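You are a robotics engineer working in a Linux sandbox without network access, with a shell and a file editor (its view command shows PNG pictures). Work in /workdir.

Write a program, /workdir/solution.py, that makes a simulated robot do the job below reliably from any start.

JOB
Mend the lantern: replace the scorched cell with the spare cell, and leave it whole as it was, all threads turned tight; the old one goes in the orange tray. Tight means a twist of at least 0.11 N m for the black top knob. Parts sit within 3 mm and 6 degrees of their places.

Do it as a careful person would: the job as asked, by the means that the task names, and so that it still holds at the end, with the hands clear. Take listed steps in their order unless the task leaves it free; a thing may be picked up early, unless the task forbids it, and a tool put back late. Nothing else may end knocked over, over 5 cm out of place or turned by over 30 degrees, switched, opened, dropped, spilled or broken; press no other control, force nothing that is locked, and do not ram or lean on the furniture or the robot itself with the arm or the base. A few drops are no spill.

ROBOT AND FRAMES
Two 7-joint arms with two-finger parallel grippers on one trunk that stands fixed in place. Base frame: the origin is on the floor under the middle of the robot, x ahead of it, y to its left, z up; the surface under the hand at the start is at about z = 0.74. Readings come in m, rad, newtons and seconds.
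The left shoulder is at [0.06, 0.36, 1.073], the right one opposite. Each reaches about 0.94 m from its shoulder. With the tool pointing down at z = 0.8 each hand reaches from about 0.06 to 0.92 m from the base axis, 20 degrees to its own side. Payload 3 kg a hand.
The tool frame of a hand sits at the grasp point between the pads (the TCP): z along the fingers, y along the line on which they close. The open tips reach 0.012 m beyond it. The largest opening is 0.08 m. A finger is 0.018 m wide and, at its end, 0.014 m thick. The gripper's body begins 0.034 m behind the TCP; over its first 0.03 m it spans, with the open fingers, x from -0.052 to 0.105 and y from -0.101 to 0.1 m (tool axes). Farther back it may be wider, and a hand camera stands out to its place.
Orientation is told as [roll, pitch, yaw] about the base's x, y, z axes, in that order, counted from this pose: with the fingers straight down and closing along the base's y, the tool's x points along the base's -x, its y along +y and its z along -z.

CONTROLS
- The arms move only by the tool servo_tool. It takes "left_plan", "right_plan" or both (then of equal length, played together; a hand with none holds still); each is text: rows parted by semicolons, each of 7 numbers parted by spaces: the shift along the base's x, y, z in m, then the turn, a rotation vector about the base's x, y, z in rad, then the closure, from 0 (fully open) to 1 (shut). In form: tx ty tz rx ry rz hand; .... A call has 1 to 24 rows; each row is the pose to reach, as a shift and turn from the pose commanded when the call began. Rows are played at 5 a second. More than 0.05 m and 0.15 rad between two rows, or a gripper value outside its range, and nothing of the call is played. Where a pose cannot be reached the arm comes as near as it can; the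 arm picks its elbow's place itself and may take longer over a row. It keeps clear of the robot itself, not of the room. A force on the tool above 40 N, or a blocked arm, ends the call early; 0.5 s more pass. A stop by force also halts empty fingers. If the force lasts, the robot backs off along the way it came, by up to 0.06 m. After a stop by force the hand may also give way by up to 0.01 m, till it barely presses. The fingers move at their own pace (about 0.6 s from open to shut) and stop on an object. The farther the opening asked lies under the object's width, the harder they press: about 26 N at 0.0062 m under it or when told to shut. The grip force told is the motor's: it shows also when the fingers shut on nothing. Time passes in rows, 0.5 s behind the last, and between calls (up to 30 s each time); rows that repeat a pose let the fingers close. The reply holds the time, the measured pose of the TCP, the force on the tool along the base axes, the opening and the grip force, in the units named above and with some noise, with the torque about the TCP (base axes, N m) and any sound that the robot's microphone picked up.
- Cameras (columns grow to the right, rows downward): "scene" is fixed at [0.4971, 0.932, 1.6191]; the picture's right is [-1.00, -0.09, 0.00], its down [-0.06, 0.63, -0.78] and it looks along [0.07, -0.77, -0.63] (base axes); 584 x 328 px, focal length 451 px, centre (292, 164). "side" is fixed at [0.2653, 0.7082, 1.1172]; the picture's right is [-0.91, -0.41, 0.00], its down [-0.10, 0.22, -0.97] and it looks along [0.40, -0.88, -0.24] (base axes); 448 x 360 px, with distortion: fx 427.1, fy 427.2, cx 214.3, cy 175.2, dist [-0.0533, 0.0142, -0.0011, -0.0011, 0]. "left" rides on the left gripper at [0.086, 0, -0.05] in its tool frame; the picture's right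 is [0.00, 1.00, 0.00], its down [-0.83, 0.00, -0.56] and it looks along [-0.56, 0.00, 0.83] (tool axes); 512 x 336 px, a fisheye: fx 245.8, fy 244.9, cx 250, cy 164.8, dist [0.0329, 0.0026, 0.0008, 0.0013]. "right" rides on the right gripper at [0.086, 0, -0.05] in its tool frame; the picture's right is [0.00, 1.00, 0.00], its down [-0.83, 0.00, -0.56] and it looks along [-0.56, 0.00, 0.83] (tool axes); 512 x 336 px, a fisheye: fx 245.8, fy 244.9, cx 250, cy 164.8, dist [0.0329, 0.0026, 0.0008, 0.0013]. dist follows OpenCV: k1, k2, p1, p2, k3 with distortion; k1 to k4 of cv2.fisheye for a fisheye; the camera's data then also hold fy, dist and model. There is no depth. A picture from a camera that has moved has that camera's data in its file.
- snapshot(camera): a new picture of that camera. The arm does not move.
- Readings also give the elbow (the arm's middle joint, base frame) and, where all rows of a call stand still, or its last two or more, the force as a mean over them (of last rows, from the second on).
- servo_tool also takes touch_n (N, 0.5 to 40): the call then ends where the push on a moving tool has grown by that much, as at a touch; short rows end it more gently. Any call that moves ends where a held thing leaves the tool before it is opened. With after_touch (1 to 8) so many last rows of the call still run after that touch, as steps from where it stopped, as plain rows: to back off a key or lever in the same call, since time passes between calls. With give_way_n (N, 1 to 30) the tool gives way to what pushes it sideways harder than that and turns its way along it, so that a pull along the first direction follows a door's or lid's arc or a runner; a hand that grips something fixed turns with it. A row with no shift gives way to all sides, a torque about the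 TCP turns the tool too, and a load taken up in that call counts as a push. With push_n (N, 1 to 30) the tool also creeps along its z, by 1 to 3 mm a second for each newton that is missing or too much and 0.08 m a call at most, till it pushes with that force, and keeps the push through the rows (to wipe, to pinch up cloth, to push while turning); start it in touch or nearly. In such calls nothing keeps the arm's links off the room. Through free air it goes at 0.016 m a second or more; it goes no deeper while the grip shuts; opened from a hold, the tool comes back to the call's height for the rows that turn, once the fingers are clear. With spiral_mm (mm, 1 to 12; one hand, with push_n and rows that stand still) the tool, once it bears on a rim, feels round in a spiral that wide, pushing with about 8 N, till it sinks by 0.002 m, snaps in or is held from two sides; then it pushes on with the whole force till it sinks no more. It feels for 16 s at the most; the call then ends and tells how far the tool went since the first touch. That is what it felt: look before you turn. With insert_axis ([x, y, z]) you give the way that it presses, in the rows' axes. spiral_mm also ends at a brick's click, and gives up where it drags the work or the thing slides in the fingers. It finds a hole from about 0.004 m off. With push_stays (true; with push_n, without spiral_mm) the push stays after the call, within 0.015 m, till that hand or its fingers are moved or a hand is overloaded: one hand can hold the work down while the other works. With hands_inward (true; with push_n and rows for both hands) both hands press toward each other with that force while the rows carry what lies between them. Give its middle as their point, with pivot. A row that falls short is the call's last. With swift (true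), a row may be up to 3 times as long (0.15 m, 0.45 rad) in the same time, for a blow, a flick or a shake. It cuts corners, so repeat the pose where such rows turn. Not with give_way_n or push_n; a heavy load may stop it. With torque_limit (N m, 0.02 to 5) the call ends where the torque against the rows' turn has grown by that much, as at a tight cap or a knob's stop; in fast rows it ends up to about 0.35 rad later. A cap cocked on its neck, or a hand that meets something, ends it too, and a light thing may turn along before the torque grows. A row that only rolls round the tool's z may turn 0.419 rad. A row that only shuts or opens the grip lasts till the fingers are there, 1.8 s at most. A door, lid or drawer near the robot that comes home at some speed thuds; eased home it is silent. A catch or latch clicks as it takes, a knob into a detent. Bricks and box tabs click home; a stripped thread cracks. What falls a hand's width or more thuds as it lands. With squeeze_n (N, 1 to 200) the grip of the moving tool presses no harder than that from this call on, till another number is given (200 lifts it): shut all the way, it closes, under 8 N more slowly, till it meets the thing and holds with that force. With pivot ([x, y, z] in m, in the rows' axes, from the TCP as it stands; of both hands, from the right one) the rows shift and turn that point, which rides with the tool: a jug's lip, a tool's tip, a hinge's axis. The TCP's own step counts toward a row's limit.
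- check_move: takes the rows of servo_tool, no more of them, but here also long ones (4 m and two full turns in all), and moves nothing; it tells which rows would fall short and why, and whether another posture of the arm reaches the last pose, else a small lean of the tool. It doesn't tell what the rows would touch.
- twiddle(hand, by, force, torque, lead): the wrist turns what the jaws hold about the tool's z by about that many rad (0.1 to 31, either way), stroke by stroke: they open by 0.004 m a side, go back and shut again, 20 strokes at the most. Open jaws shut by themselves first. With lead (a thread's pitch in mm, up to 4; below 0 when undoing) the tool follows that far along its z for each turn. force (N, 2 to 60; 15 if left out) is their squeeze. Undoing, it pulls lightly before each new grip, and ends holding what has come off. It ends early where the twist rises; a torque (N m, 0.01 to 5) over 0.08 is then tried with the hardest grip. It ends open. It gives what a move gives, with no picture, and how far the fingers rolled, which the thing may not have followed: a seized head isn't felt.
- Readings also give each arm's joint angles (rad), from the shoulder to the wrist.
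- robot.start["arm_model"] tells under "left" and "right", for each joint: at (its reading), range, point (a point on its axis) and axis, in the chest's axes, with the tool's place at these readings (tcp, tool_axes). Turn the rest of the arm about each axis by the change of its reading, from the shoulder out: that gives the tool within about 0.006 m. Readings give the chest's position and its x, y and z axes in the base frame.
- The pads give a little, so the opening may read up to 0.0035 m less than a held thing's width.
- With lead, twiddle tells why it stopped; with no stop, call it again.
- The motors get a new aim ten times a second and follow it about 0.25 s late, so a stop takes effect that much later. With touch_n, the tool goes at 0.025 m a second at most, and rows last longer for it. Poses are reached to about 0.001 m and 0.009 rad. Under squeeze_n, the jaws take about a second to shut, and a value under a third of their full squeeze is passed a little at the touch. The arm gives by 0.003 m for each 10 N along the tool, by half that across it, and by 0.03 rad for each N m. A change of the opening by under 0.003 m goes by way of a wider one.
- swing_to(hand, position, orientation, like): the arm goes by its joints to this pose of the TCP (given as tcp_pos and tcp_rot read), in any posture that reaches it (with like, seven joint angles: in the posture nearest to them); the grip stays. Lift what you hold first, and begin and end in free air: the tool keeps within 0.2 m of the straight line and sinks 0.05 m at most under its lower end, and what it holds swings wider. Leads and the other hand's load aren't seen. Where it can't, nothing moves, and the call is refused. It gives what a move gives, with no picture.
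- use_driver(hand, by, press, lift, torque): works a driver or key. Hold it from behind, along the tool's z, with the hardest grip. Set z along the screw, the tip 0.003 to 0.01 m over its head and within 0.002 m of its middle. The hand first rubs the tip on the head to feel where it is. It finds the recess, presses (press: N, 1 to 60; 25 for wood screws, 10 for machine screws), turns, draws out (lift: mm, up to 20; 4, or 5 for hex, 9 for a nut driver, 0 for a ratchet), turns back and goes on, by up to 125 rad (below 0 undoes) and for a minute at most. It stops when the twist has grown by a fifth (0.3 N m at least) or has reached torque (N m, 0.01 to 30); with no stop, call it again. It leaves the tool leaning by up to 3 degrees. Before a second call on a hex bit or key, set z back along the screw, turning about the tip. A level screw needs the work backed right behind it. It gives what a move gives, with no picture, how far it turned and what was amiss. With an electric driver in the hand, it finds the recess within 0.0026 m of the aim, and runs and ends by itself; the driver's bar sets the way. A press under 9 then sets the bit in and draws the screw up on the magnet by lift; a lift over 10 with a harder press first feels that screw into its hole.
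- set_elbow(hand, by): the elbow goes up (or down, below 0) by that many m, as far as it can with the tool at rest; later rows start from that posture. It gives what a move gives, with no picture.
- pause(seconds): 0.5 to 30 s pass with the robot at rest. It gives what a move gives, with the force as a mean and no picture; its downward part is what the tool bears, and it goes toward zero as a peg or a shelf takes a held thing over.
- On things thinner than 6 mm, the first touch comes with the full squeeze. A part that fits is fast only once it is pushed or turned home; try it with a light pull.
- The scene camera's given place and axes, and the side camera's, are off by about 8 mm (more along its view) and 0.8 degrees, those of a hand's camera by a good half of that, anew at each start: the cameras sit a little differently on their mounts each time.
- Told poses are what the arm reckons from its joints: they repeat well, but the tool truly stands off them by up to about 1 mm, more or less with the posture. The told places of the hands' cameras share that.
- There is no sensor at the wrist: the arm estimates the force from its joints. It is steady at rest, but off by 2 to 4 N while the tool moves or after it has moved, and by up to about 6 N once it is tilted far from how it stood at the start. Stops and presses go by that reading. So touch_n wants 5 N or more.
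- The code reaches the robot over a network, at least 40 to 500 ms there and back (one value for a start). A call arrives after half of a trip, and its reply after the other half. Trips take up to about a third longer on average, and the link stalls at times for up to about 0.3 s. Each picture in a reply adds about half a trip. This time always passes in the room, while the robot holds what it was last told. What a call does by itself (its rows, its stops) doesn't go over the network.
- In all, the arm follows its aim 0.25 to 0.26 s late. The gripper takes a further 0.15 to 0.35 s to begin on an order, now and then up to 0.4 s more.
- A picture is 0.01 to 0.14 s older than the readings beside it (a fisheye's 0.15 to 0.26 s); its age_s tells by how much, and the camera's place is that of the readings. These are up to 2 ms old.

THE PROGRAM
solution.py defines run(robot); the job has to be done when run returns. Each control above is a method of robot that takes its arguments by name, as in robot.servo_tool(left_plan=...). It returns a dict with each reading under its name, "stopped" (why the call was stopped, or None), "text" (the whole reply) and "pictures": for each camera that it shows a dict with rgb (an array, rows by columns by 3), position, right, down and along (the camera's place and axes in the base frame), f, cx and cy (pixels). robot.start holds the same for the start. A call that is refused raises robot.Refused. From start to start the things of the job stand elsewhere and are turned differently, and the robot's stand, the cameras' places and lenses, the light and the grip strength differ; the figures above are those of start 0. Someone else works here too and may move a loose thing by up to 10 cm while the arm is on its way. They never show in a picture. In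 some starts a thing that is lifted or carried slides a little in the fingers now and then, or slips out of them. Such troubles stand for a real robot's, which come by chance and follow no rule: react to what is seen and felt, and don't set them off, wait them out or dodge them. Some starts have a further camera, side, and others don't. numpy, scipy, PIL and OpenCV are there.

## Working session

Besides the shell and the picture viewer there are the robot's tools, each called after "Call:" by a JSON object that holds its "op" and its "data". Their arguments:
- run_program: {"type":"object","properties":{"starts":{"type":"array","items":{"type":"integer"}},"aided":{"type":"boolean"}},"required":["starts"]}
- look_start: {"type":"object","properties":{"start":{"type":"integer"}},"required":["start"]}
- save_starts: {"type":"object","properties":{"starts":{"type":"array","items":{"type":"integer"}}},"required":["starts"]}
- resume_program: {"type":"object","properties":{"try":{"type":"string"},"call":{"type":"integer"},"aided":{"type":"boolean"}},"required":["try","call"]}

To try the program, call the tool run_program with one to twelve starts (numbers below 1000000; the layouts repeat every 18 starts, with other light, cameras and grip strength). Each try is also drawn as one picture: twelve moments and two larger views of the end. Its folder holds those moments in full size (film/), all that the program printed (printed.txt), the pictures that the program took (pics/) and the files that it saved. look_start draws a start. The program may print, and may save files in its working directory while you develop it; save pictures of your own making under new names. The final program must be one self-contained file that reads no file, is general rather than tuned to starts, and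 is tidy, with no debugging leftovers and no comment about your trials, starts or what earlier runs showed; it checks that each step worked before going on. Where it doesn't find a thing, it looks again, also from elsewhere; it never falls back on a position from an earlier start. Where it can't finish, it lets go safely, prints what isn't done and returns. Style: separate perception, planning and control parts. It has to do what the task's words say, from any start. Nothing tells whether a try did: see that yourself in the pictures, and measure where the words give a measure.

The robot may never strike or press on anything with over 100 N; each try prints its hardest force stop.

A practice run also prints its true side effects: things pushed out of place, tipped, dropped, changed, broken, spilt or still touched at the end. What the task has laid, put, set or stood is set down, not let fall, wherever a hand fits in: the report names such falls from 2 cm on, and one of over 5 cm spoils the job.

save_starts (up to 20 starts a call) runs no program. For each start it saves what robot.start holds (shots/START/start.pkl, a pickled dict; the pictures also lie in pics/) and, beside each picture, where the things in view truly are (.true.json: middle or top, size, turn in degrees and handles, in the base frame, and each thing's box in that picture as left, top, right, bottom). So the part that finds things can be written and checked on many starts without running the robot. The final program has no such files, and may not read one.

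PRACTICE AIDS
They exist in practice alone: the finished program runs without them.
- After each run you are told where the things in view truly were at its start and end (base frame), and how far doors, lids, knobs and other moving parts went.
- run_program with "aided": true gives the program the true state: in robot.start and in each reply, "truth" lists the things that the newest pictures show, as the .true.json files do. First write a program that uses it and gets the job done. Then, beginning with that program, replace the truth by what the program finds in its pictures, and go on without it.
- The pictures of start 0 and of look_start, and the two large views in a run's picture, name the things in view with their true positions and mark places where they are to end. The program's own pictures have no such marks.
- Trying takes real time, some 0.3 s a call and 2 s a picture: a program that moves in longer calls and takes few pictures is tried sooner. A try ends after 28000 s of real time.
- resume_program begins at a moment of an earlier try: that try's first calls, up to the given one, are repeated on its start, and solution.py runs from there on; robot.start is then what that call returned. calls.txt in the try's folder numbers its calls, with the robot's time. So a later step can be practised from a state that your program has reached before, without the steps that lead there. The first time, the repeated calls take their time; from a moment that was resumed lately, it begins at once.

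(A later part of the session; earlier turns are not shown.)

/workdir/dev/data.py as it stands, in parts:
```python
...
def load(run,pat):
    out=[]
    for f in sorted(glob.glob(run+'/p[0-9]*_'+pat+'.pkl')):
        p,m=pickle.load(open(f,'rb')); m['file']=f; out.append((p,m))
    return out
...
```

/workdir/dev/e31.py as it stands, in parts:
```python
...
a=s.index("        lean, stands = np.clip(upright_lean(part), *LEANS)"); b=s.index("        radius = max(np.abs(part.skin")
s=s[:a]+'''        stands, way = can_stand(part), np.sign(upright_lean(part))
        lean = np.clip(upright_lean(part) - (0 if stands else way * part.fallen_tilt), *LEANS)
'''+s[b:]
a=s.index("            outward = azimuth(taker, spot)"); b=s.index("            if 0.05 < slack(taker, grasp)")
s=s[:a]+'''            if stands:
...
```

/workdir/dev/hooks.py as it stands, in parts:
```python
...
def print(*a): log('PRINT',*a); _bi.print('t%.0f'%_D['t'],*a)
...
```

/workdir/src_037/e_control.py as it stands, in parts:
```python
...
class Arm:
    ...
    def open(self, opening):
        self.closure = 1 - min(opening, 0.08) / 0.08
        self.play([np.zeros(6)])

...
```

Call:
{"op": "run_program", "data": {"starts": [204,212,213,214,215,216,217,218,219,220,221,222]}}

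```text
start 204: the program ran to its end; ended at 1169 s after 674 calls; force stops 0; side effects: none; picture: runs/037_start204/film.png
truly, at the start (base frame, m): green lantern foot middle [0.699, -0.035, 0.806], turned -169.0 degrees; spare cell middle [0.659, -0.384, 0.772], turned 90.0 degrees; lantern hood middle [0.673, -0.04, 0.809], turned -169.0 degrees; black top knob middle [0.673, -0.04, 0.874], turned -169.0 degrees; scrap top [0.83, 0.124, 0.744], turned -90.0 degrees; spare cell stand middle [0.73, -0.326, 0.752], turned -90.0 degrees
truly, at the end (base frame, m): green lantern foot middle [0.698, -0.036, 0.806], turned -168.0 degrees; spare cell middle [0.668, -0.025, 0.786], turned -3.0 degrees; lantern hood middle [0.672, -0.041, 0.809], turned -165.0 degrees; black top knob middle [0.672, -0.042, 0.874], turned -11.0 degrees; scorched cell middle [0.836, 0.121, 0.753], turned 73.0 degrees; scrap top [0.83, 0.124, 0.744], turned -90.0 degrees; copper link middle [0.505, 0.7, 0.745], turned -90.0 degrees
The knob is tight: it took about 0.17 N m.
The lantern is mended.

start 212: the program ran to its end; ended at 954 s after 596 calls; force stops 0; side effects: none; picture: runs/037_start212/film.png
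truly, at the start (base frame, m): green lantern foot middle [0.658, -0.155, 0.806], turned -27.0 degrees; spare cell middle [0.554, -0.297, 0.772], turned -169.0 degrees; lantern hood middle [0.681, -0.166, 0.809], turned -27.0 degrees; black top knob middle [0.681, -0.166, 0.874], turned -27.0 degrees; scrap top [0.83, 0.074, 0.744], turned -90.0 degrees; orange tray middle [0.83, 0.074, 0.754], turned -90.0 degrees
truly, at the end (base frame, m): green lantern foot middle [0.658, -0.155, 0.806], turned -28.0 degrees; spare cell middle [0.672, -0.182, 0.786], turned -55.0 degrees; lantern hood middle [0.681, -0.166, 0.809], turned -26.0 degrees; black top knob middle [0.681, -0.167, 0.874], turned 125.0 degrees; scorched cell middle [0.833, 0.074, 0.753], turned 100.0 degrees; scrap top [0.83, 0.074, 0.744], turned -90.0 degrees; copper link middle [0.505, 0.65, 0.745], turned -90.0 degrees; black terminal lug middle [0.58, 0.654, 0.76], turned -90.0 degrees
The knob is tight: it took about 0.18 N m.
The lantern is mended.

start 213: the program ran to its end; ended at 1038 s after 602 calls; force stops 0; side effects: none; picture: runs/037_start213/film.png
truly, at the start (base frame, m): green lantern foot middle [0.618, -0.232, 0.806], turned -86.0 degrees; spare cell middle [0.651, -0.385, 0.772], turned 28.0 degrees; lantern hood middle [0.62, -0.258, 0.809], turned -86.0 degrees; black top knob middle [0.62, -0.258, 0.874], turned -86.0 degrees; scrap top [0.813, -0.246, 0.744], turned -83.0 degrees
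truly, at the end (base frame, m): green lantern foot middle [0.619, -0.233, 0.806], turned -87.0 degrees; spare cell middle [0.603, -0.259, 0.786], turned -10.0 degrees; lantern hood middle [0.62, -0.259, 0.809], turned -88.0 degrees; black top knob middle [0.62, -0.259, 0.874], turned 43.0 degrees; scorched cell middle [0.814, -0.24, 0.753], turned 178.0 degrees; scrap top [0.813, -0.246, 0.744], turned -83.0 degrees; copper link middle [0.505, 0.6, 0.745], turned -90.0 degrees; black terminal lug middle [0.58, 0.604, 0.76], turned -90.0 degrees
The knob is tight: it took about 0.24 N m.
The lantern is mended.

start 214: the program ran to its end; ended at 1058 s after 601 calls; force stops 0; side effects: none; picture: runs/037_start214/film.png
truly, at the start (base frame, m): green lantern foot middle [0.66, -0.302, 0.806], turned -61.0 degrees; spare cell middle [0.696, -0.148, 0.772], turned 129.0 degrees; lantern hood middle [0.672, -0.324, 0.809], turned -61.0 degrees; black top knob middle [0.672, -0.324, 0.874], turned -61.0 degrees; scrap top [0.83, -0.026, 0.744], turned -90.0 degrees
truly, at the end (base frame, m): green lantern foot middle [0.659, -0.302, 0.806], turned -63.0 degrees; spare cell middle [0.656, -0.333, 0.786], turned -179.0 degrees; lantern hood middle [0.671, -0.325, 0.809], turned -63.0 degrees; black top knob middle [0.671, -0.325, 0.874], turned 76.0 degrees; scorched cell middle [0.832, -0.026, 0.753], turned 93.0 degrees; scrap top [0.83, -0.026, 0.744], turned -90.0 degrees; copper link middle [0.505, 0.55, 0.745], turned -90.0 degrees; black terminal lug middle [0.58, 0.554, 0.76], turned -90.0 degrees; copper link middle [0.505, 0.66, 0.745], turned -90.0 degrees; red terminal lug middle [0.58, 0.651, 0.76], turned -90.0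 degrees
The knob is tight: it took about 0.33 N m.
The lantern is mended.

start 215: the program ran to its end; ended at 975 s after 592 calls; force stops 0; side effects: none; picture: runs/037_start215/film.png
truly, at the start (base frame, m): green lantern foot middle [0.706, -0.174, 0.806], turned -69.0 degrees; spare cell middle [0.779, -0.284, 0.772], turned 62.0 degrees; lantern hood middle [0.715, -0.199, 0.809], turned -69.0 degrees; black top knob middle [0.715, -0.199, 0.874], turned -69.0 degrees; scrap top [0.83, 0.074, 0.744], turned -90.0 degrees; spare cell stand middle [0.73, -0.376, 0.752], turned -90.0 degrees
truly, at the end (base frame, m): green lantern foot middle [0.706, -0.175, 0.806], turned -72.0 degrees; lantern hood middle [0.714, -0.198, 0.809], turned -72.0 degrees; black top knob middle [0.714, -0.199, 0.874], turned -8.0 degrees; scorched cell middle [0.833, 0.074, 0.753], turned 99.0 degrees; scrap top [0.83, 0.074, 0.744], turned -90.0 degrees; copper link middle [0.505, 0.65, 0.745], turned -90.0 degrees; black terminal lug middle [0.58, 0.654, 0.76], turned -90.0 degrees
The knob is tight: it took about 0.30 N m.
The lantern is mended.

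start 216: the program ran to its end; ended at 989 s after 611 calls; force stops 0; side effects: none; picture: runs/037_start216/film.png
truly, at the start (base frame, m): green lantern foot middle [0.567, -0.096, 0.806], turned -142.0 degrees; spare cell middle [0.67, 0.0, 0.772], turned -13.0 degrees; lantern hood middle [0.546, -0.113, 0.809], turned -142.0 degrees; black top knob middle [0.546, -0.113, 0.874], turned -142.0 degrees; scrap top [0.83, 0.174, 0.744], turned -90.0 degrees; spare cell stand middle [0.73, -0.276, 0.752], turned -90.0 degrees; orange tray middle [0.83, 0.174, 0.754], turned -90.0 degrees
truly, at the end (base frame, m): green lantern foot middle [0.566, -0.098, 0.806], turned -141.0 degrees; spare cell middle [0.535, -0.1, 0.786], turned -34.0 degrees; lantern hood middle [0.546, -0.113, 0.809], turned -134.0 degrees; black top knob middle [0.546, -0.114, 0.874], turned 9.0 degrees; scorched cell middle [0.838, 0.172, 0.753], turned 77.0 degrees; scrap top [0.83, 0.174, 0.744], turned -90.0 degrees
The knob is tight: it took about 0.35 N m.
The lantern is mended.

start 217: the program ran to its end; ended at 758 s after 599 calls; force stops 0; side effects: none; picture: runs/037_start217/film.png
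truly, at the start (base frame, m): green lantern foot middle [0.796, -0.133, 0.806], turned -75.0 degrees; spare cell middle [0.577, -0.268, 0.772], turned 146.0 degrees; lantern hood middle [0.803, -0.159, 0.809], turned -75.0 degrees; black top knob middle [0.803, -0.159, 0.874], turned -75.0 degrees; scrap top [0.822, 0.036, 0.744], turned -12.0 degrees
truly, at the end (base frame, m): green lantern foot middle [0.796, -0.133, 0.806], turned -74.0 degrees; spare cell middle [0.786, -0.163, 0.786], turned -147.0 degrees; lantern hood middle [0.802, -0.159, 0.809], turned -73.0 degrees; black top knob middle [0.803, -0.158, 0.874], turned -10.0 degrees; scorched cell middle [0.828, 0.035, 0.753], turned 77.0 degrees; scrap top [0.822, 0.036, 0.744], turned -11.0 degrees
The knob is tight: it took about 0.32 N m.
The lantern is mended.

start 218: the program ran to its end; ended at 865 s after 626 calls; force stops 0; side effects: none; picture: runs/037_start218/film.png
truly, at the start (base frame, m): green lantern foot middle [0.721, -0.119, 0.806], turned -125.0 degrees; spare cell middle [0.794, -0.264, 0.772], turned -63.0 degrees; lantern hood middle [0.706, -0.14, 0.809], turned -125.0 degrees; black top knob middle [0.706, -0.14, 0.874], turned -125.0 degrees; scrap top [0.83, 0.174, 0.744], turned -90.0 degrees; orange tray middle [0.83, 0.174, 0.754], turned -90.0 degrees
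truly, at the end (base frame, m): green lantern foot middle [0.72, -0.12, 0.806], turned -126.0 degrees; spare cell middle [0.691, -0.131, 0.786], turned 179.0 degrees; lantern hood middle [0.704, -0.142, 0.809], turned -125.0 degrees; black top knob middle [0.705, -0.141, 0.874], turned -53.0 degrees; scorched cell middle [0.836, 0.173, 0.753], turned 77.0 degrees; scrap top [0.83, 0.174, 0.744], turned -90.0 degrees
The knob is tight: it took about 0.34 N m.
The lantern is mended.

start 219: the program ran to its end; ended at 945 s after 645 calls; force stops 0; side effects: none; picture: runs/037_start219/film.png
truly, at the start (base frame, m): green lantern foot middle [0.726, -0.144, 0.806], turned -146.0 degrees; spare cell middle [0.833, -0.19, 0.772], turned -65.0 degrees; lantern hood middle [0.704, -0.159, 0.809], turned -146.0 degrees; black top knob middle [0.704, -0.159, 0.874], turned -146.0 degrees; scrap top [0.88, 0.024, 0.744], turned -90.0 degrees; spare cell stand middle [0.78, -0.426, 0.752], turned -90.0 degrees; orange tray middle [0.88, 0.024, 0.754], turned -90.0 degrees
truly, at the end (base frame, m): green lantern foot middle [0.728, -0.146, 0.806], turned -147.0 degrees; spare cell middle [0.697, -0.146, 0.786], turned 150.0 degrees; lantern hood middle [0.706, -0.159, 0.809], turned -145.0 degrees; black top knob middle [0.706, -0.16, 0.874], turned 3.0 degrees; scorched cell middle [0.881, 0.023, 0.753], turned 88.0 degrees; scrap top [0.88, 0.024, 0.744], turned -90.0 degrees; copper link middle [0.555, 0.6, 0.745], turned -90.0 degrees; black terminal lug middle [0.63, 0.604, 0.76], turned -90.0 degrees
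The knob is tight: it took about 0.15 N m.
The lantern is mended.

start 220: the program ran to its end; ended at 896 s after 650 calls; force stops 0; side effects: none; picture: runs/037_start220/film.png
truly, at the start (base frame, m): green lantern foot middle [0.693, -0.132, 0.806], turned -113.0 degrees; spare cell middle [0.805, -0.141, 0.772], turned 96.0 degrees; lantern hood middle [0.683, -0.156, 0.809], turned -113.0 degrees; black top knob middle [0.683, -0.156, 0.874], turned -113.0 degrees; scrap top [0.83, 0.174, 0.744], turned -90.0 degrees; spare cell stand middle [0.73, -0.276, 0.752], turned -90.0 degrees
truly, at the end (base frame, m): green lantern foot middle [0.693, -0.133, 0.806], turned -114.0 degrees; spare cell middle [0.667, -0.15, 0.786], turned 101.0 degrees; lantern hood middle [0.682, -0.158, 0.809], turned -115.0 degrees; black top knob middle [0.683, -0.157, 0.874], turned 20.0 degrees; scorched cell middle [0.837, 0.172, 0.753], turned 76.0 degrees; scrap top [0.83, 0.174, 0.744], turned -90.0 degrees
The knob is tight: it took about 0.25 N m.
The lantern is mended.

start 221: the program ran to its end; ended at 797 s after 583 calls; force stops 0; side effects: none; picture: runs/037_start221/film.png
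truly, at the start (base frame, m): green lantern foot middle [0.724, -0.094, 0.806], turned -141.0 degrees; spare cell middle [0.748, -0.474, 0.772], turned 117.0 degrees; lantern hood middle [0.704, -0.11, 0.809], turned -141.0 degrees; black top knob middle [0.704, -0.11, 0.874], turned -141.0 degrees; scrap top [0.83, 0.074, 0.744], turned -90.0 degrees; spare cell stand middle [0.73, -0.376, 0.752], turned -90.0 degrees; orange tray middle [0.83, 0.074, 0.754], turned -90.0 degrees
truly, at the end (base frame, m): green lantern foot middle [0.724, -0.093, 0.806], turned -142.0 degrees; spare cell middle [0.693, -0.096, 0.786], turned 29.0 degrees; lantern hood middle [0.703, -0.109, 0.809], turned -145.0 degrees; black top knob middle [0.703, -0.109, 0.874], turned 4.0 degrees; scorched cell middle [0.833, 0.076, 0.753], turned 99.0 degrees; scrap top [0.83, 0.074, 0.744], turned -90.0 degrees; copper link middle [0.505, 0.65, 0.745], turned -90.0 degrees; black terminal lug middle [0.58, 0.654, 0.76], turned -90.0 degrees
The knob is tight: it took about 0.12 N m.
The lantern is mended.

start 222: the program ran to its end; ended at 855 s after 531 calls; force stops 0; side effects: none; picture: runs/037_start222/film.png
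truly, at the start (base frame, m): green lantern foot middle [0.699, -0.035, 0.806], turned -169.0 degrees; spare cell middle [0.659, -0.384, 0.772], turned 90.0 degrees; lantern hood middle [0.673, -0.04, 0.809], turned -169.0 degrees; black top knob middle [0.673, -0.04, 0.874], turned -169.0 degrees; scrap top [0.83, 0.124, 0.744], turned -90.0 degrees; spare cell stand middle [0.73, -0.326, 0.752], turned -90.0 degrees; lantern leaflet middle [0.988, -0.208, 0.873], turned -93.0 degrees; orange tray middle [0.83, 0.124, 0.754], turned -90.0 degrees
truly, at the end (base frame, m): green lantern foot middle [0.701, -0.036, 0.806], turned -167.0 degrees; purple cell middle [0.663, -0.054, 0.786], turned -167.0 degrees; purple cell middle [0.692, -0.047, 0.786], turned -167.0 degrees; spare cell middle [0.672, -0.026, 0.786], turned -52.0 degrees; white lamp deck middle [0.458, 0.01, 0.757], turned -148.0 degrees; lantern hood middle [0.779, -0.178, 0.795], turned 180.0 degrees; black top knob middle [0.559, 0.081, 0.75], turned -33.0 degrees; scorched cell middle [0.836, 0.121, 0.753], turned 74.0 degrees; scrap top [0.83, 0.124, 0.744], turned -90.0 degrees; copper link middle [0.505, 0.7, 0.745], turned -90.0 degrees
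Trouble: the lamp deck has slipped out of the fingers.
Trouble: the fingers have met something over the lamp deck.
Trouble: the fingers have met something over the lamp deck.
Trouble: the fingers have met something over the lamp deck.
Trouble: the fingers have met something over the lamp deck.
Trouble: the fingers have met something over the lamp deck.
Trouble: the fingers have met something over the lamp deck.
Trouble: the fingers have met something over the lamp deck.
Not done: put the lamp deck back; put the hood back; screw the knob tight; leave the lantern as it stood; check the work.
```

```bash
cd /workdir; python - <<'E'
import json,glob,numpy as np
fs=sorted((int(f.split('/')[-1].split('_')[0]),f) for f in glob.glob('runs/037_start222/pics/*.json'))
fs=[x for x in fs if x[0]>0]
sn=[l.split()[:2] for l in open('runs/037_start222/calls.txt') if 'snapshot' in l]
for (n,f),c in list(zip(fs,sn))[-34:]:
    p=json.load(open(f)); print(f.split('/')[-1][:-5],c,np.round(p['position'],3),np.round(p['along'],2))
E
```

```text
334_left ['293', '439.1'] [0.876 0.111 0.898] [-0.15  0.04 -0.99]
340_left ['298', '448.5'] [0.873 0.111 0.91 ] [-0.16  0.05 -0.99]
350_right ['308', '467.7'] [ 0.606 -0.472  0.941] [ 0.42  0.66 -0.62]
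357_right ['314', '480.5'] [ 0.605 -0.473  0.833] [ 0.5   0.79 -0.36]
366_right ['323', '493.9'] [ 0.605 -0.473  0.823] [ 0.5   0.79 -0.35]
375_right ['331', '506.5'] [ 0.502 -0.118  0.854] [ 0.61 -0.49 -0.62]
382_right ['338', '519.5'] [ 0.5   -0.117  0.833] [ 0.74 -0.58 -0.35]
394_left ['349', '539.5'] [ 0.495 -0.129  0.942] [ 0.67 -0.4  -0.62]
401_left ['355', '552.6'] [ 0.495 -0.126  0.833] [ 0.8  -0.48 -0.35]
412_left ['366', '568.0'] [ 0.496 -0.126  0.825] [ 0.8  -0.48 -0.36]
418_left ['372', '576.2'] [0.641 0.11  0.865] [ 0.18 -0.76 -0.62]
423_left ['376', '581.7'] [0.644 0.111 0.833] [ 0.2  -0.91 -0.36]
426_left ['379', '584.9'] [0.651 0.072 0.834] [ 0.21 -0.91 -0.36]
434_left ['387', '596.6'] [0.652 0.072 0.85 ] [ 0.21 -0.91 -0.36]
444_right ['396', '613.4'] [ 0.434 -0.09   0.966] [ 0.45  0.33 -0.83]
450_right ['402', '627.7'] [ 0.432 -0.091  0.864] [ 0.46  0.33 -0.82]
459_right ['411', '640.4'] [ 0.431 -0.091  0.855] [ 0.45  0.33 -0.83]
466_right ['417', '647.3'] [ 0.463 -0.104  1.014] [ 0.36  0.23 -0.9 ]
470_right ['421', '652.9'] [ 0.605 -0.187  0.994] [-0.16  0.54 -0.83]
476_right ['427', '662.7'] [0.448 0.059 0.994] [ 0.42 -0.38 -0.83]
483_right ['434', '678.0'] [ 0.464 -0.     1.018] [ 0.15 -0.23 -0.96]
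490_right ['440', '692.8'] [0.464 0.002 0.905] [ 0.15 -0.23 -0.96]
497_right ['447', '701.9'] [0.464 0.002 1.017] [ 0.15 -0.23 -0.96]
503_right ['453', '716.5'] [0.464 0.001 0.904] [ 0.15 -0.23 -0.96]
511_right ['460', '725.8'] [4.630e-01 1.000e-03 1.017e+00] [ 0.15 -0.23 -0.96]
517_right ['466', '740.4'] [0.464 0.001 0.905] [ 0.15 -0.24 -0.96]
523_right ['472', '748.2'] [4.640e-01 1.000e-03 1.018e+00] [ 0.15 -0.23 -0.96]
530_right ['478', '762.9'] [0.466 0.001 0.905] [ 0.14 -0.23 -0.96]
539_right ['487', '773.7'] [0.464 0.002 1.017] [ 0.15 -0.23 -0.96]
545_right ['493', '788.4'] [0.465 0.001 0.904] [ 0.16 -0.23 -0.96]
555_right ['502', '799.2'] [4.640e-01 1.000e-03 1.018e+00] [ 0.15 -0.23 -0.96]
561_right ['508', '813.9'] [0.465 0.    0.904] [ 0.15 -0.23 -0.96]
569_right ['516', '823.9'] [4.640e-01 1.000e-03 1.018e+00] [ 0.15 -0.23 -0.96]
575_right ['522', '838.7'] [ 0.465 -0.     0.904] [ 0.15 -0.23 -0.96]
```

View /workdir/runs/037_start222/film.png

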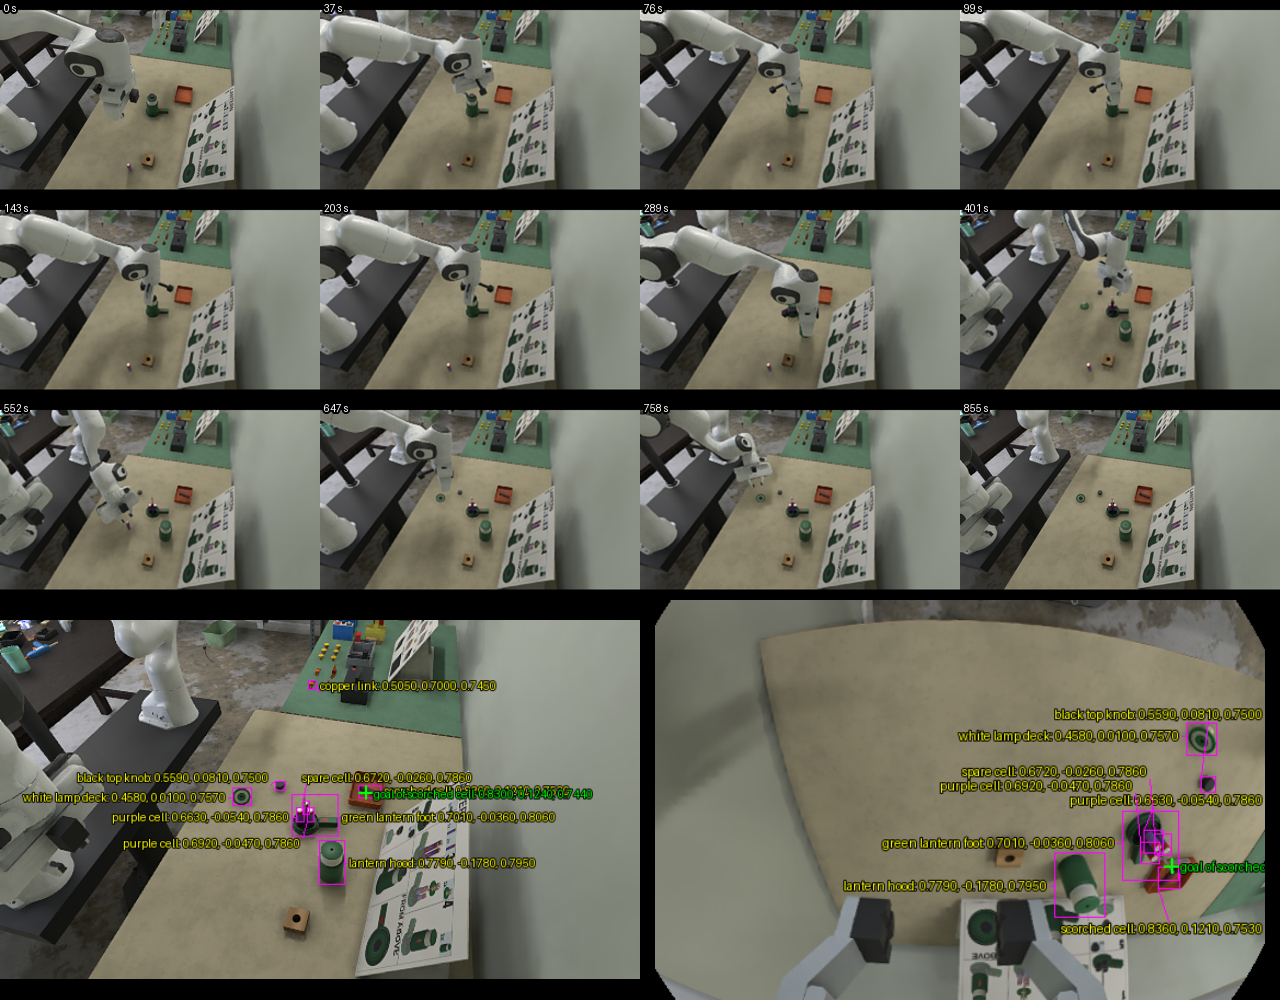

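```bash
cd /workdir; sed -n 440,448p runs/037_start222/calls.txt; cat > solution.py <<'E'
import numpy as np
def run(robot):
    def show(tag,o): print(tag,o['right_tcp_pos'],o['right_tcp_rot'],'F',o['right_wrist_force'],'w',o['right_width'],'q',o['right_joint angles'],o['right_elbow'],(o.get('stopped') or '')[:150])
    show('start',robot.start)
    o=robot.snapshot(camera='right'); t=o['truth']; t=t['things'] if isinstance(t,dict) else t
    print([a for a in t if 'deck' in a['name']])
    c=1-o['right_width']/.08
    for i in range(6):
        left=o['right_tcp_pos'][2]-.763
        if left<.003: break
        n=int(left/.003); o=robot.servo_tool(right_plan='; '.join('0 0 %.4f 0 0 0 %.3f'%(-left*min(k+1,n)/n,c) for k in range(n+1)),touch_n=6); show('lower',o)
        show('  pause',robot.pause(seconds=1))
    robot.snapshot(camera='right'); robot.snapshot(camera='scene')
E
```

```text
440 692.8 s snapshot
441 694.4 s servo_tool
442 695.3 s servo_tool
443 697.8 s servo_tool
444 698.0 s check_move
445 700.4 s servo_tool
446 701.7 s servo_tool
447 701.9 s snapshot
448 703.2 s servo_tool
```

Call:
{"op": "resume_program", "data": {"try": "037_start222", "call": 441, "aided": true}}

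```text
start 222: the program crashed; ended at 695 s after 1 calls; force stops 0; side effects: none; picture: runs/038_start222/film.png
truly, at the start (base frame, m): green lantern foot middle [0.699, -0.035, 0.806], turned -169.0 degrees; spare cell middle [0.659, -0.384, 0.772], turned 90.0 degrees; lantern hood middle [0.673, -0.04, 0.809], turned -169.0 degrees; black top knob middle [0.673, -0.04, 0.874], turned -169.0 degrees; scrap top [0.83, 0.124, 0.744], turned -90.0 degrees; spare cell stand middle [0.73, -0.326, 0.752], turned -90.0 degrees; lantern leaflet middle [0.988, -0.208, 0.873], turned -93.0 degrees; orange tray middle [0.83, 0.124, 0.754], turned -90.0 degrees
truly, at the end (base frame, m): green lantern foot middle [0.701, -0.036, 0.806], turned -167.0 degrees; purple cell middle [0.663, -0.054, 0.786], turned -167.0 degrees; purple cell middle [0.692, -0.047, 0.786], turned -167.0 degrees; spare cell middle [0.672, -0.026, 0.786], turned -52.0 degrees; white lamp deck middle [0.456, 0.011, 0.757], turned -147.0 degrees; lantern hood middle [0.779, -0.178, 0.795], turned 180.0 degrees; black top knob middle [0.559, 0.081, 0.75], turned -33.0 degrees; scorched cell middle [0.836, 0.121, 0.753], turned 74.0 degrees; scrap top [0.83, 0.124, 0.744], turned -90.0 degrees; orange tray middle [0.83, 0.124, 0.754], turned -90.0 degrees; spare cell stand middle [0.73, -0.326, 0.752], turned -90.0 degrees; copper link middle [0.505, 0.7, 0.745], turned -90.0 degrees
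start [0.4536, 0.0165, 0.8066] [0.0, 0.872, 2.127] F [0.8, -1.6, 0.3] w 0.0359 q [0.923, 0.653, 0.068, 1.915, -0.883, 1.22, -0.541] [0.2109, -0.1509, 1.274] 
[{'name': 'white lamp deck', 'centre': [0.456, 0.011, 0.757], 'size': [0.054, 0.051, 0.034], 'yaw': -147.0, 'tilt': 116, 'foot_top_z': [0.727, 0.788]}]
Traceback (most recent call last):
  File "solution.py", line 7, in run
    c=1-o['right_width']/.08
        ~^^^^^^^^^^^^^^^
KeyError: 'right_width'
```

View /workdir/runs/037_start222/pics/490_right.png

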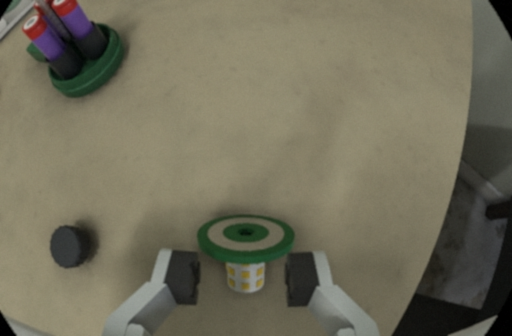

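```bash
cd /workdir; sed -i "s/    c=1-o\['right_width'\]/    o=robot.start; c=1-o['right_width']/; s/range(6)/range(2)/; s/-.763/-.757/" solution.py; cat solution.py | sed -n 5,9p
```

```text
    o=robot.snapshot(camera='right'); t=o['truth']; t=t['things'] if isinstance(t,dict) else t
    print([a for a in t if 'deck' in a['name']])
    o=robot.start; c=1-o['right_width']/.08
    for i in range(2):
        left=o['right_tcp_pos'][2]-.757
```

Call:
{"op": "resume_program", "data": {"try": "037_start222", "call": 441, "aided": true}}

```text
start 222: the program ran to its end; ended at 702 s after 7 calls; force stops 0; side effects: ln deck is still touched; picture: runs/039_start222/film.png
truly, at the start (base frame, m): green lantern foot middle [0.699, -0.035, 0.806], turned -169.0 degrees; spare cell middle [0.659, -0.384, 0.772], turned 90.0 degrees; lantern hood middle [0.673, -0.04, 0.809], turned -169.0 degrees; black top knob middle [0.673, -0.04, 0.874], turned -169.0 degrees; scrap top [0.83, 0.124, 0.744], turned -90.0 degrees; spare cell stand middle [0.73, -0.326, 0.752], turned -90.0 degrees; lantern leaflet middle [0.988, -0.208, 0.873], turned -93.0 degrees; orange tray middle [0.83, 0.124, 0.754], turned -90.0 degrees
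truly, at the end (base frame, m): green lantern foot middle [0.701, -0.036, 0.806], turned -167.0 degrees; purple cell middle [0.663, -0.054, 0.786], turned -167.0 degrees; purple cell middle [0.692, -0.047, 0.786], turned -167.0 degrees; spare cell middle [0.672, -0.026, 0.786], turned -52.0 degrees; white lamp deck middle [0.456, 0.011, 0.758], turned -147.0 degrees; lantern hood middle [0.779, -0.178, 0.795], turned 180.0 degrees; black top knob middle [0.559, 0.081, 0.75], turned -33.0 degrees; scorched cell middle [0.836, 0.121, 0.753], turned 74.0 degrees; scrap top [0.83, 0.124, 0.744], turned -90.0 degrees; orange tray middle [0.83, 0.124, 0.754], turned -90.0 degrees; spare cell stand middle [0.73, -0.326, 0.752], turned -90.0 degrees; copper link middle [0.505, 0.7, 0.745], turned -90.0 degrees
start [0.4536, 0.0165, 0.8066] [0.0, 0.872, 2.127] F [0.8, -1.6, 0.3] w 0.0359 q [0.923, 0.653, 0.068, 1.915, -0.883, 1.22, -0.541] [0.2109, -0.1509, 1.274] 
[{'name': 'white lamp deck', 'centre': [0.456, 0.011, 0.757], 'size': [0.054, 0.051, 0.034], 'yaw': -147.0, 'tilt': 116, 'foot_top_z': [0.727, 0.788]}]
lower [0.4536, 0.0164, 0.7867] [0.0, 0.872, 2.127] F [-2.9, -0.4, -0.2] w 0.0359 q [0.925, 0.698, 0.065, 1.894, -0.892, 1.203, -0.52] [0.216, -0.144, 1.262] stopped in row 8 (right hand): the force on the tool changed by as much as was asked; the commanded pose now lies on the row's line, as far along as t
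  pause [0.4536, 0.0165, 0.7868] [0.0, 0.872, 2.127] F [-2.7, -0.6, -0.3] w 0.0359 q [0.925, 0.698, 0.065, 1.894, -0.892, 1.203, -0.52] [0.216, -0.144, 1.262] 
lower [0.4535, 0.0169, 0.7859] [0.0, 0.872, 2.127] F [-1.5, -1.8, 0.5] w 0.0359 q [0.925, 0.7, 0.065, 1.892, -0.892, 1.203, -0.52] [0.216, -0.144, 1.262] stopped in row 2 (right hand): the force on the tool changed by as much as was asked; the commanded pose now lies on the row's line, as far along as t
  pause [0.4534, 0.0162, 0.7861] [0.0, 0.872, 2.127] F [-1.5, -0.6, 0.7] w 0.0363 q [0.925, 0.698, 0.065, 1.895, -0.894, 1.201, -0.518] [0.216, -0.144, 1.262]
```

```bash
cd /workdir; python build.py; md5sum solution.py solution_037.py; wc -l src/*; ls dev; cat src/a_geometry.py src/b_models.py
```

```text
2000 lines
c460ea0ac4e410b4744f3ad70b4f0617  solution.py
c460ea0ac4e410b4744f3ad70b4f0617  solution_037.py
  189 src/a_geometry.py
  175 src/b_models.py
  656 src/c_perception.py
  388 src/d_planning.py
  585 src/e_control.py
 1993 total
aug1.pkl
aug2.pkl
base.py
brief.py
colours.pkl
data.py
dims.json
dims.py
dims_a.json
dims_b.json
drop.py
drop2.py
e1.py
e2.py
e27.py
e28.py
e29.py
e3.py
e30.py
e31.py
e32.py
e33.py
e34.py
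e35.py
e4.py
e5.py
e6.py
e7.py
e8.py
e9.py
edit.py
hooks.py
mounts.pkl
mounts6.pkl
mounts_a.pkl
mounts_b.pkl
probe_elbow.py
probe_flip.py
probe_unwind.py
q1.py
q2.py
q3.py
scene.py
slides.py
t1.py
t10.py
t11.py
t12.py
t13.py
t14.py
t15.py
t16.py
t17.py
t18.py
t19.py
t2.py
t20.py
t21.py
t22.py
t23.py
t24.py
t25.py
t26.py
t27.py
t28.py
t29.py
t3.py
t4.py
t5.py
t6.py
t7.py
t8.py
t9.py
verify.py
wb.pkl
wbpix.pkl
x1.py
zoom.py
"""Mend the lantern: swap its scorched cell for the spare one, and put the old one in the tray.

The file has five parts: geometry, the models of the things, perception, planning and control.
Lengths are in metres, angles in radians, and poses are 4 x 4 matrices in the robot's base frame.
"""
import itertools
import math
from contextlib import suppress
from functools import cached_property, partial
from typing import NamedTuple

import cv2
import numpy as np
from scipy import ndimage
from scipy.spatial.transform import Rotation

# ======================================================================================
# Geometry
# ======================================================================================

TABLE = 0.74
UP = np.array([0.0, 0.0, 1.0])
FINGERS_DOWN = np.diag([-1.0, 1.0, -1.0])


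def wrap(angle):
    return (angle + math.pi) % math.tau - math.pi


def heading(angle):
    return np.array([math.cos(angle), math.sin(angle), 0.0])


def bearing(vector):
    return math.atan2(vector[1], vector[0])


def unit(vectors):
    return vectors / np.maximum(np.linalg.norm(vectors, axis=-1, keepdims=True), 1e-12)


def frame(position=(0, 0, 0), axes=None):
    pose = np.eye(4)
    pose[:3, 3] = position
    if axes is not None:
        pose[:3, :3] = axes
    return pose


def turned(yaw, pitch=0.0):
    return Rotation.from_euler('yz', [pitch, yaw]).as_matrix()


def nudge(twist):
    """The small motion given by three shifts and a rotation vector."""
    return frame(twist[:3], Rotation.from_rotvec(twist[3:6]).as_matrix())


def carry(pose, points):
    return np.asarray(points) @ pose[:3, :3].T + pose[:3, 3]


def inverse(pose):
    return frame(-pose[:3, :3].T @ pose[:3, 3], pose[:3, :3].T)


def lattice(reach, count, dimensions):
    """Evenly spaced points round the origin, so many along each axis."""
    return np.array(list(itertools.product(np.linspace(-reach, reach, count), repeat=dimensions)))


def solve(residuals, spread, softness, guess):
    """Improves a guess by robust Gauss-Newton steps; each unknown is expected to be 0 within its spread."""
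    spread, guess = np.array(spread, float), guess.copy()
    free = np.flatnonzero(spread)
    prior = spread[free] ** -2
    for _ in range(4):
        error = residuals(guess)
        slopes = np.column_stack([(residuals(guess + 1e-5 * np.eye(len(guess))[i]) - error) / 1e-5 for i in free])
        weight = 0.1 / (softness ** 2 + error ** 2)  # neighbouring residuals repeat each other's errors
        guess[free] -= np.linalg.solve(slopes.T * weight @ slopes + np.diag(prior),
                                       slopes.T @ (weight * error) + prior * guess[free])
    return guess


def slab(origin, rays, low, high):
    """Distances at which rays enter and leave the space between two parallel planes."""
    rays = np.where(np.abs(rays) < 1e-9, 1e-9, rays)
    first, second = (low - origin) / rays, (high - origin) / rays
    return np.minimum(first, second), np.maximum(first, second)


def line(start, end, spacing):
    """Points along a line, and its direction at each."""
    count = max(1, round(np.linalg.norm(end - start) / spacing))
    points = start + np.outer((np.arange(count) + 0.5) / count, end - start)
    return points, np.tile(unit(end - start), (count, 1))


class Stance(NamedTuple):
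    """A pose of a hand whose fingers close level; a positive lean brings its camera side lower."""
    position: np.ndarray
    yaw: float
    lean: float = 0.0

    @property
    def pose(self):
        return frame(self.position, turned(self.yaw, -self.lean) @ FINGERS_DOWN)

    def shifted(self, shift):
        return self._replace(position=self.position + shift)

    def at_height(self, height):
        return self.shifted((height - self.position[2]) * UP)

    def steps_to(self, goal, stride):
        """Evenly spaced stances that lead to the goal."""
        count = max(1, math.ceil(np.linalg.norm(goal.position - self.position) / stride),
                    math.ceil(math.hypot(goal.yaw - self.yaw, goal.lean - self.lean) / 0.12))
        return [Stance(*(a + (b - a) * (step + 1) / count for a, b in zip(self, goal))) for step in range(count)]


class Cylinder:
    """A solid of one colour whose axis runs along z."""

    def __init__(self, colour, radius, low, high, centre=(0, 0, 0)):
        self.colour, self.radius, self.low, self.high = colour, radius, low, high
        self.centre = np.array(centre, float)

    def hit(self, origin, rays):
        origin = origin - self.centre
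        flat = np.maximum(rays[:, 0] ** 2 + rays[:, 1] ** 2, 1e-12)
        middle = -(rays[:, :2] @ origin[:2]) / flat
        square = middle ** 2 - (origin[:2] @ origin[:2] - self.radius ** 2) / flat
        half = np.sqrt(np.maximum(square, 0))
        near, far = slab(origin[2], rays[:, 2], self.low, self.high)
        near, far = np.maximum(near, middle - half), np.minimum(far, middle + half)
        return np.where((square > 0) & (near < far) & (near > 0), near, np.inf)

    def distance(self, points):
        points = points - self.centre
        beside = np.hypot(points[..., 0], points[..., 1]) - self.radius
        beyond = np.maximum(self.low - points[..., 2], points[..., 2] - self.high)
        return np.hypot(np.maximum(beside, 0), np.maximum(beyond, 0))

    def rim(self, height, spacing):
        angles = np.linspace(0, math.tau, max(8, round(math.tau * self.radius / spacing)), endpoint=False)
        outward = np.column_stack([np.cos(angles), np.sin(angles), 0 * angles])
        return self.centre + self.radius * outward + height * UP, np.cross(UP, outward)

    def outline(self, eye, spacing):
        """The curves that may show as edges from the eye."""
        curves = [self.rim(self.low, spacing), self.rim(self.high, spacing)]
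        distance = np.linalg.norm((eye - self.centre)[:2])
        if distance > self.radius:
            for side in (-1, 1):
                angle = bearing(eye - self.centre) + side * math.acos(self.radius / distance)
                foot = self.centre + self.radius * heading(angle)
                curves.append(line(foot + self.low * UP, foot + self.high * UP, spacing))
        return curves

    def skin(self, spacing):
        heights = np.linspace(self.low, self.high, 2 + int((self.high - self.low) / spacing))
        return np.vstack([self.rim(height, spacing)[0] for height in heights] + [self.centre + self.high * UP])


class Box:
    """A solid of one colour between two corners."""

    def __init__(self, colour, corner, opposite):
        self.colour = colour
        self.low, self.high = np.minimum(corner, opposite), np.maximum(corner, opposite)

    def hit(self, origin, rays):
        near, far = slab(origin, rays, self.low, self.high)
        near, far = near.max(axis=1), far.min(axis=1)
        return np.where((near < far) & (near > 0), near, np.inf)

    def distance(self, points):
        return np.linalg.norm(points - np.clip(points, self.low, self.high), axis=-1)

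    def outline(self, eye, spacing):
        corners = np.array(list(itertools.product(*zip(self.low, self.high))))
        return [line(a, b, spacing) for a, b in itertools.combinations(corners, 2) if np.count_nonzero(a - b) == 1]

    def skin(self, spacing):
        return np.vstack([points for points, _ in self.outline(None, spacing)])


# ======================================================================================
# Models of the things
# ======================================================================================

GREEN, WHITE, GREY, DARK, PURPLE, RED, BROWN, ORANGE, BARE, OTHER, HIDDEN = range(11)

FLOOR = 0.014  # height of the foot's inner floor, on which cells and hood stand
SLEEVE_TOP = 0.042
ROD_TOP = 0.131
SLOTS = [0.017 * heading(math.radians(angle)) + FLOOR * UP for angle in (30, 150, 270)]
THREAD_LEAD = 0.001 / math.tau  # the knob's rise for each radian
THREAD_ANGLE = 6.15 * math.tau  # from tight to off
TIGHT = 0.11  # N m
NOTCH = 0.15  # the knob's last turns are made in steps of this size
TRAY_SIZE = np.array([0.128, 0.098, 0.027])
TRAY_FLOOR = 0.004
CELL_LEAN = math.radians(35)  # a hand that takes a cell leans away from the rod
CAMERA = np.array([0.086, 0, -0.05])  # in the tool frame
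GAZE = np.array([-0.56, 0, 0.83])


def good_cell_solids():
    return [Cylinder(PURPLE, 0.009, 0, 0.0539), Cylinder(RED, 0.009, 0.0539, 0.0644),
            Cylinder(WHITE, 0.0066, 0.0644, 0.065)]


def scorched_cell_solids():
    return [Cylinder(BROWN, 0.009, 0, 0.0538), Cylinder(DARK, 0.009, 0.0538, 0.0643)]


def unknown_cell_solids():
    return [Cylinder(HIDDEN, 0.009, 0, 0.065)]


def foot_solids():
    """The lantern's foot with its rod and the sleeves of its cells; the boxes are its handle."""
    sleeves = [Cylinder(DARK, 0.012, 0, SLEEVE_TOP - FLOOR, slot) for slot in SLOTS]
    return [Cylinder(GREEN, 0.0399, 0.0012, 0.0136), Cylinder(GREEN, 0.0367, 0.0136, 0.0217),
            Box(GREEN, (-0.0911, -0.0103, 0.0005), (-0.036, 0.0103, 0.0241)),
            Box(RED, (-0.0621, -0.0049, 0.0241), (-0.0463, 0.0049, 0.0246)),
            Cylinder(WHITE, 0.0028, FLOOR, ROD_TOP)] + sleeves


def hood_solids():
    return [Cylinder(GREEN, 0.0319, 0, 0.0725), Cylinder(GREEN, 0.028, 0.0725, 0.0757),
            Cylinder(WHITE, 0.0259, 0.0757, 0.1064), Cylinder(GREEN, 0.0263, 0.1064, 0.1097)]


def deck_solids():
    return [Cylinder(GREEN, 0.027, 0, 0.0043), Cylinder(WHITE, 0.0109, 0.0043, 0.0343)]


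def knob_solids():
    return [Cylinder(DARK, 0.0086, 0, 0.010), Cylinder(DARK, 0.015, 0.010, 0.0197)]


def tray_solids():
    x, y, height = TRAY_SIZE * (0.5, 0.5, 1)
    walls = [Box(ORANGE, (side * inner[0], side * inner[1], 0), (side * x, side * y, height))
             for side in (-1, 1) for inner in ((x - 0.003, -y), (-x, y - 0.003))]
    return walls + [Box(ORANGE, (-x, -y, 0), (x, y, TRAY_FLOOR))]


def gripper_solids(width):
    """The fingers and the body of a gripper, in the tool frame."""
    solids = [Box(HIDDEN, (-0.032, -0.105, -0.1), (0.032, 0.105, -0.035))]
    for side in (-1, 1):
        for inner, outer, back, front in ((0, 0.0145, -0.010, 0.011), (0.006, 0.021, -0.021, -0.006),
                                          (0.011, 0.028, -0.036, -0.018)):
            solids.append(Box(HIDDEN, (-0.01, side * (width / 2 + inner), back),
                              (0.01, side * (width / 2 + outer), front)))
    return solids


def wrist_solids():
    """The camera with its bracket, and what lies behind the gripper, in the tool frame."""
    return [Box(HIDDEN, (-0.052, -0.06, -0.11), (0.07, 0.06, -0.044)),
            Box(HIDDEN, (0.032, -0.03, -0.09), (0.07, 0.03, -0.034)),
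            Box(HIDDEN, (0.07, -0.03, -0.09), (0.105, 0.03, -0.055)), Cylinder(HIDDEN, 0.058, -0.26, -0.1)]


class Thing:
    """A rigid thing with its origin in the middle of its underside; it may ride on another one."""

    def __init__(self, name, solids, rests=((0, 0),)):
        self.name, self.solids = name, solids
        self.rests = rests  # the (yaw, tilt) pairs in which it is looked for on the table
        self.parent = self.local = None

    def put(self, pose, parent=None):
        self.attach(parent, pose if parent is None else inverse(parent.pose) @ pose)

    def attach(self, parent, local):
        self.parent, self.local = parent, local

    def forget(self):
        self.attach(None, None)

    def rides_on(self, other):
        return self is other or (self.parent is not None and self.parent.rides_on(other))

    def distance(self, points):
        points = carry(inverse(self.pose), points)
        return np.min([solid.distance(points) for solid in self.solids], axis=0)

    @cached_property
    def skin(self):
        """Points all over it, in its own frame."""
        return np.vstack([solid.skin(0.01) for solid in self.solids])

    @cached_property
    def height(self):
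        return self.skin[:, 2].max()

    @property
    def known(self):
        return self.local is not None and (self.parent is None or self.parent.known)

    @property
    def pose(self):
        return self.local if self.parent is None else self.parent.pose @ self.local

    @property
    def position(self):
        return self.pose[:3, 3]

    @property
    def axis(self):
        return self.pose[:3, 2]

    @property
    def yaw(self):
        return bearing(self.pose[:3, 0])

    @property
    def middle(self):
        return self.position + self.axis * self.height / 2

    @property
    def upright(self):
        return self.axis[2] > 0.9

    @property
    def upside_down(self):
        return self.axis[2] < -0.9


class Foot(Thing):
    """The lantern's foot, on which its other pieces ride."""
    HANDLE = np.array(list(itertools.product((-0.087, -0.078, -0.069), (-0.009, 0, 0.009), (0.004, 0.023))))

    def __init__(self):
        super().__init__('lantern', foot_solids(), [(yaw, 0) for yaw in np.arange(8) * math.tau / 8])


class Part(Thing):
    """A round piece of the lantern."""

    def __init__(self, name, solids, seat, entry, grip_height, lean=0.0, fallen_tilt=math.pi / 2):
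        lying = [(yaw, fallen_tilt) for yaw in np.arange(12) * math.tau / 12]
        super().__init__(name, solids, [(0, 0), (0, math.pi)] + lying)
        self.seat = seat  # its place in the frame of the foot
        self.entry = entry  # the height over its seat at which it meets the lantern
        self.grip_height, self.lean = grip_height, lean  # how a hand takes it when it stands
        self.fallen_tilt = fallen_tilt
        self.righting_tilt = math.atan(solids[0].radius / self.height)  # let go with less tilt, it stands

    @property
    def grip_point(self):
        return self.position + self.grip_height * self.axis

    def width_at(self, point):
        """How wide it is between fingers that close at a point."""
        level = (point - self.position) @ self.axis
        return 2 * max(solid.radius for solid in self.solids if solid.low - 0.01 < level < solid.high + 0.01)
```

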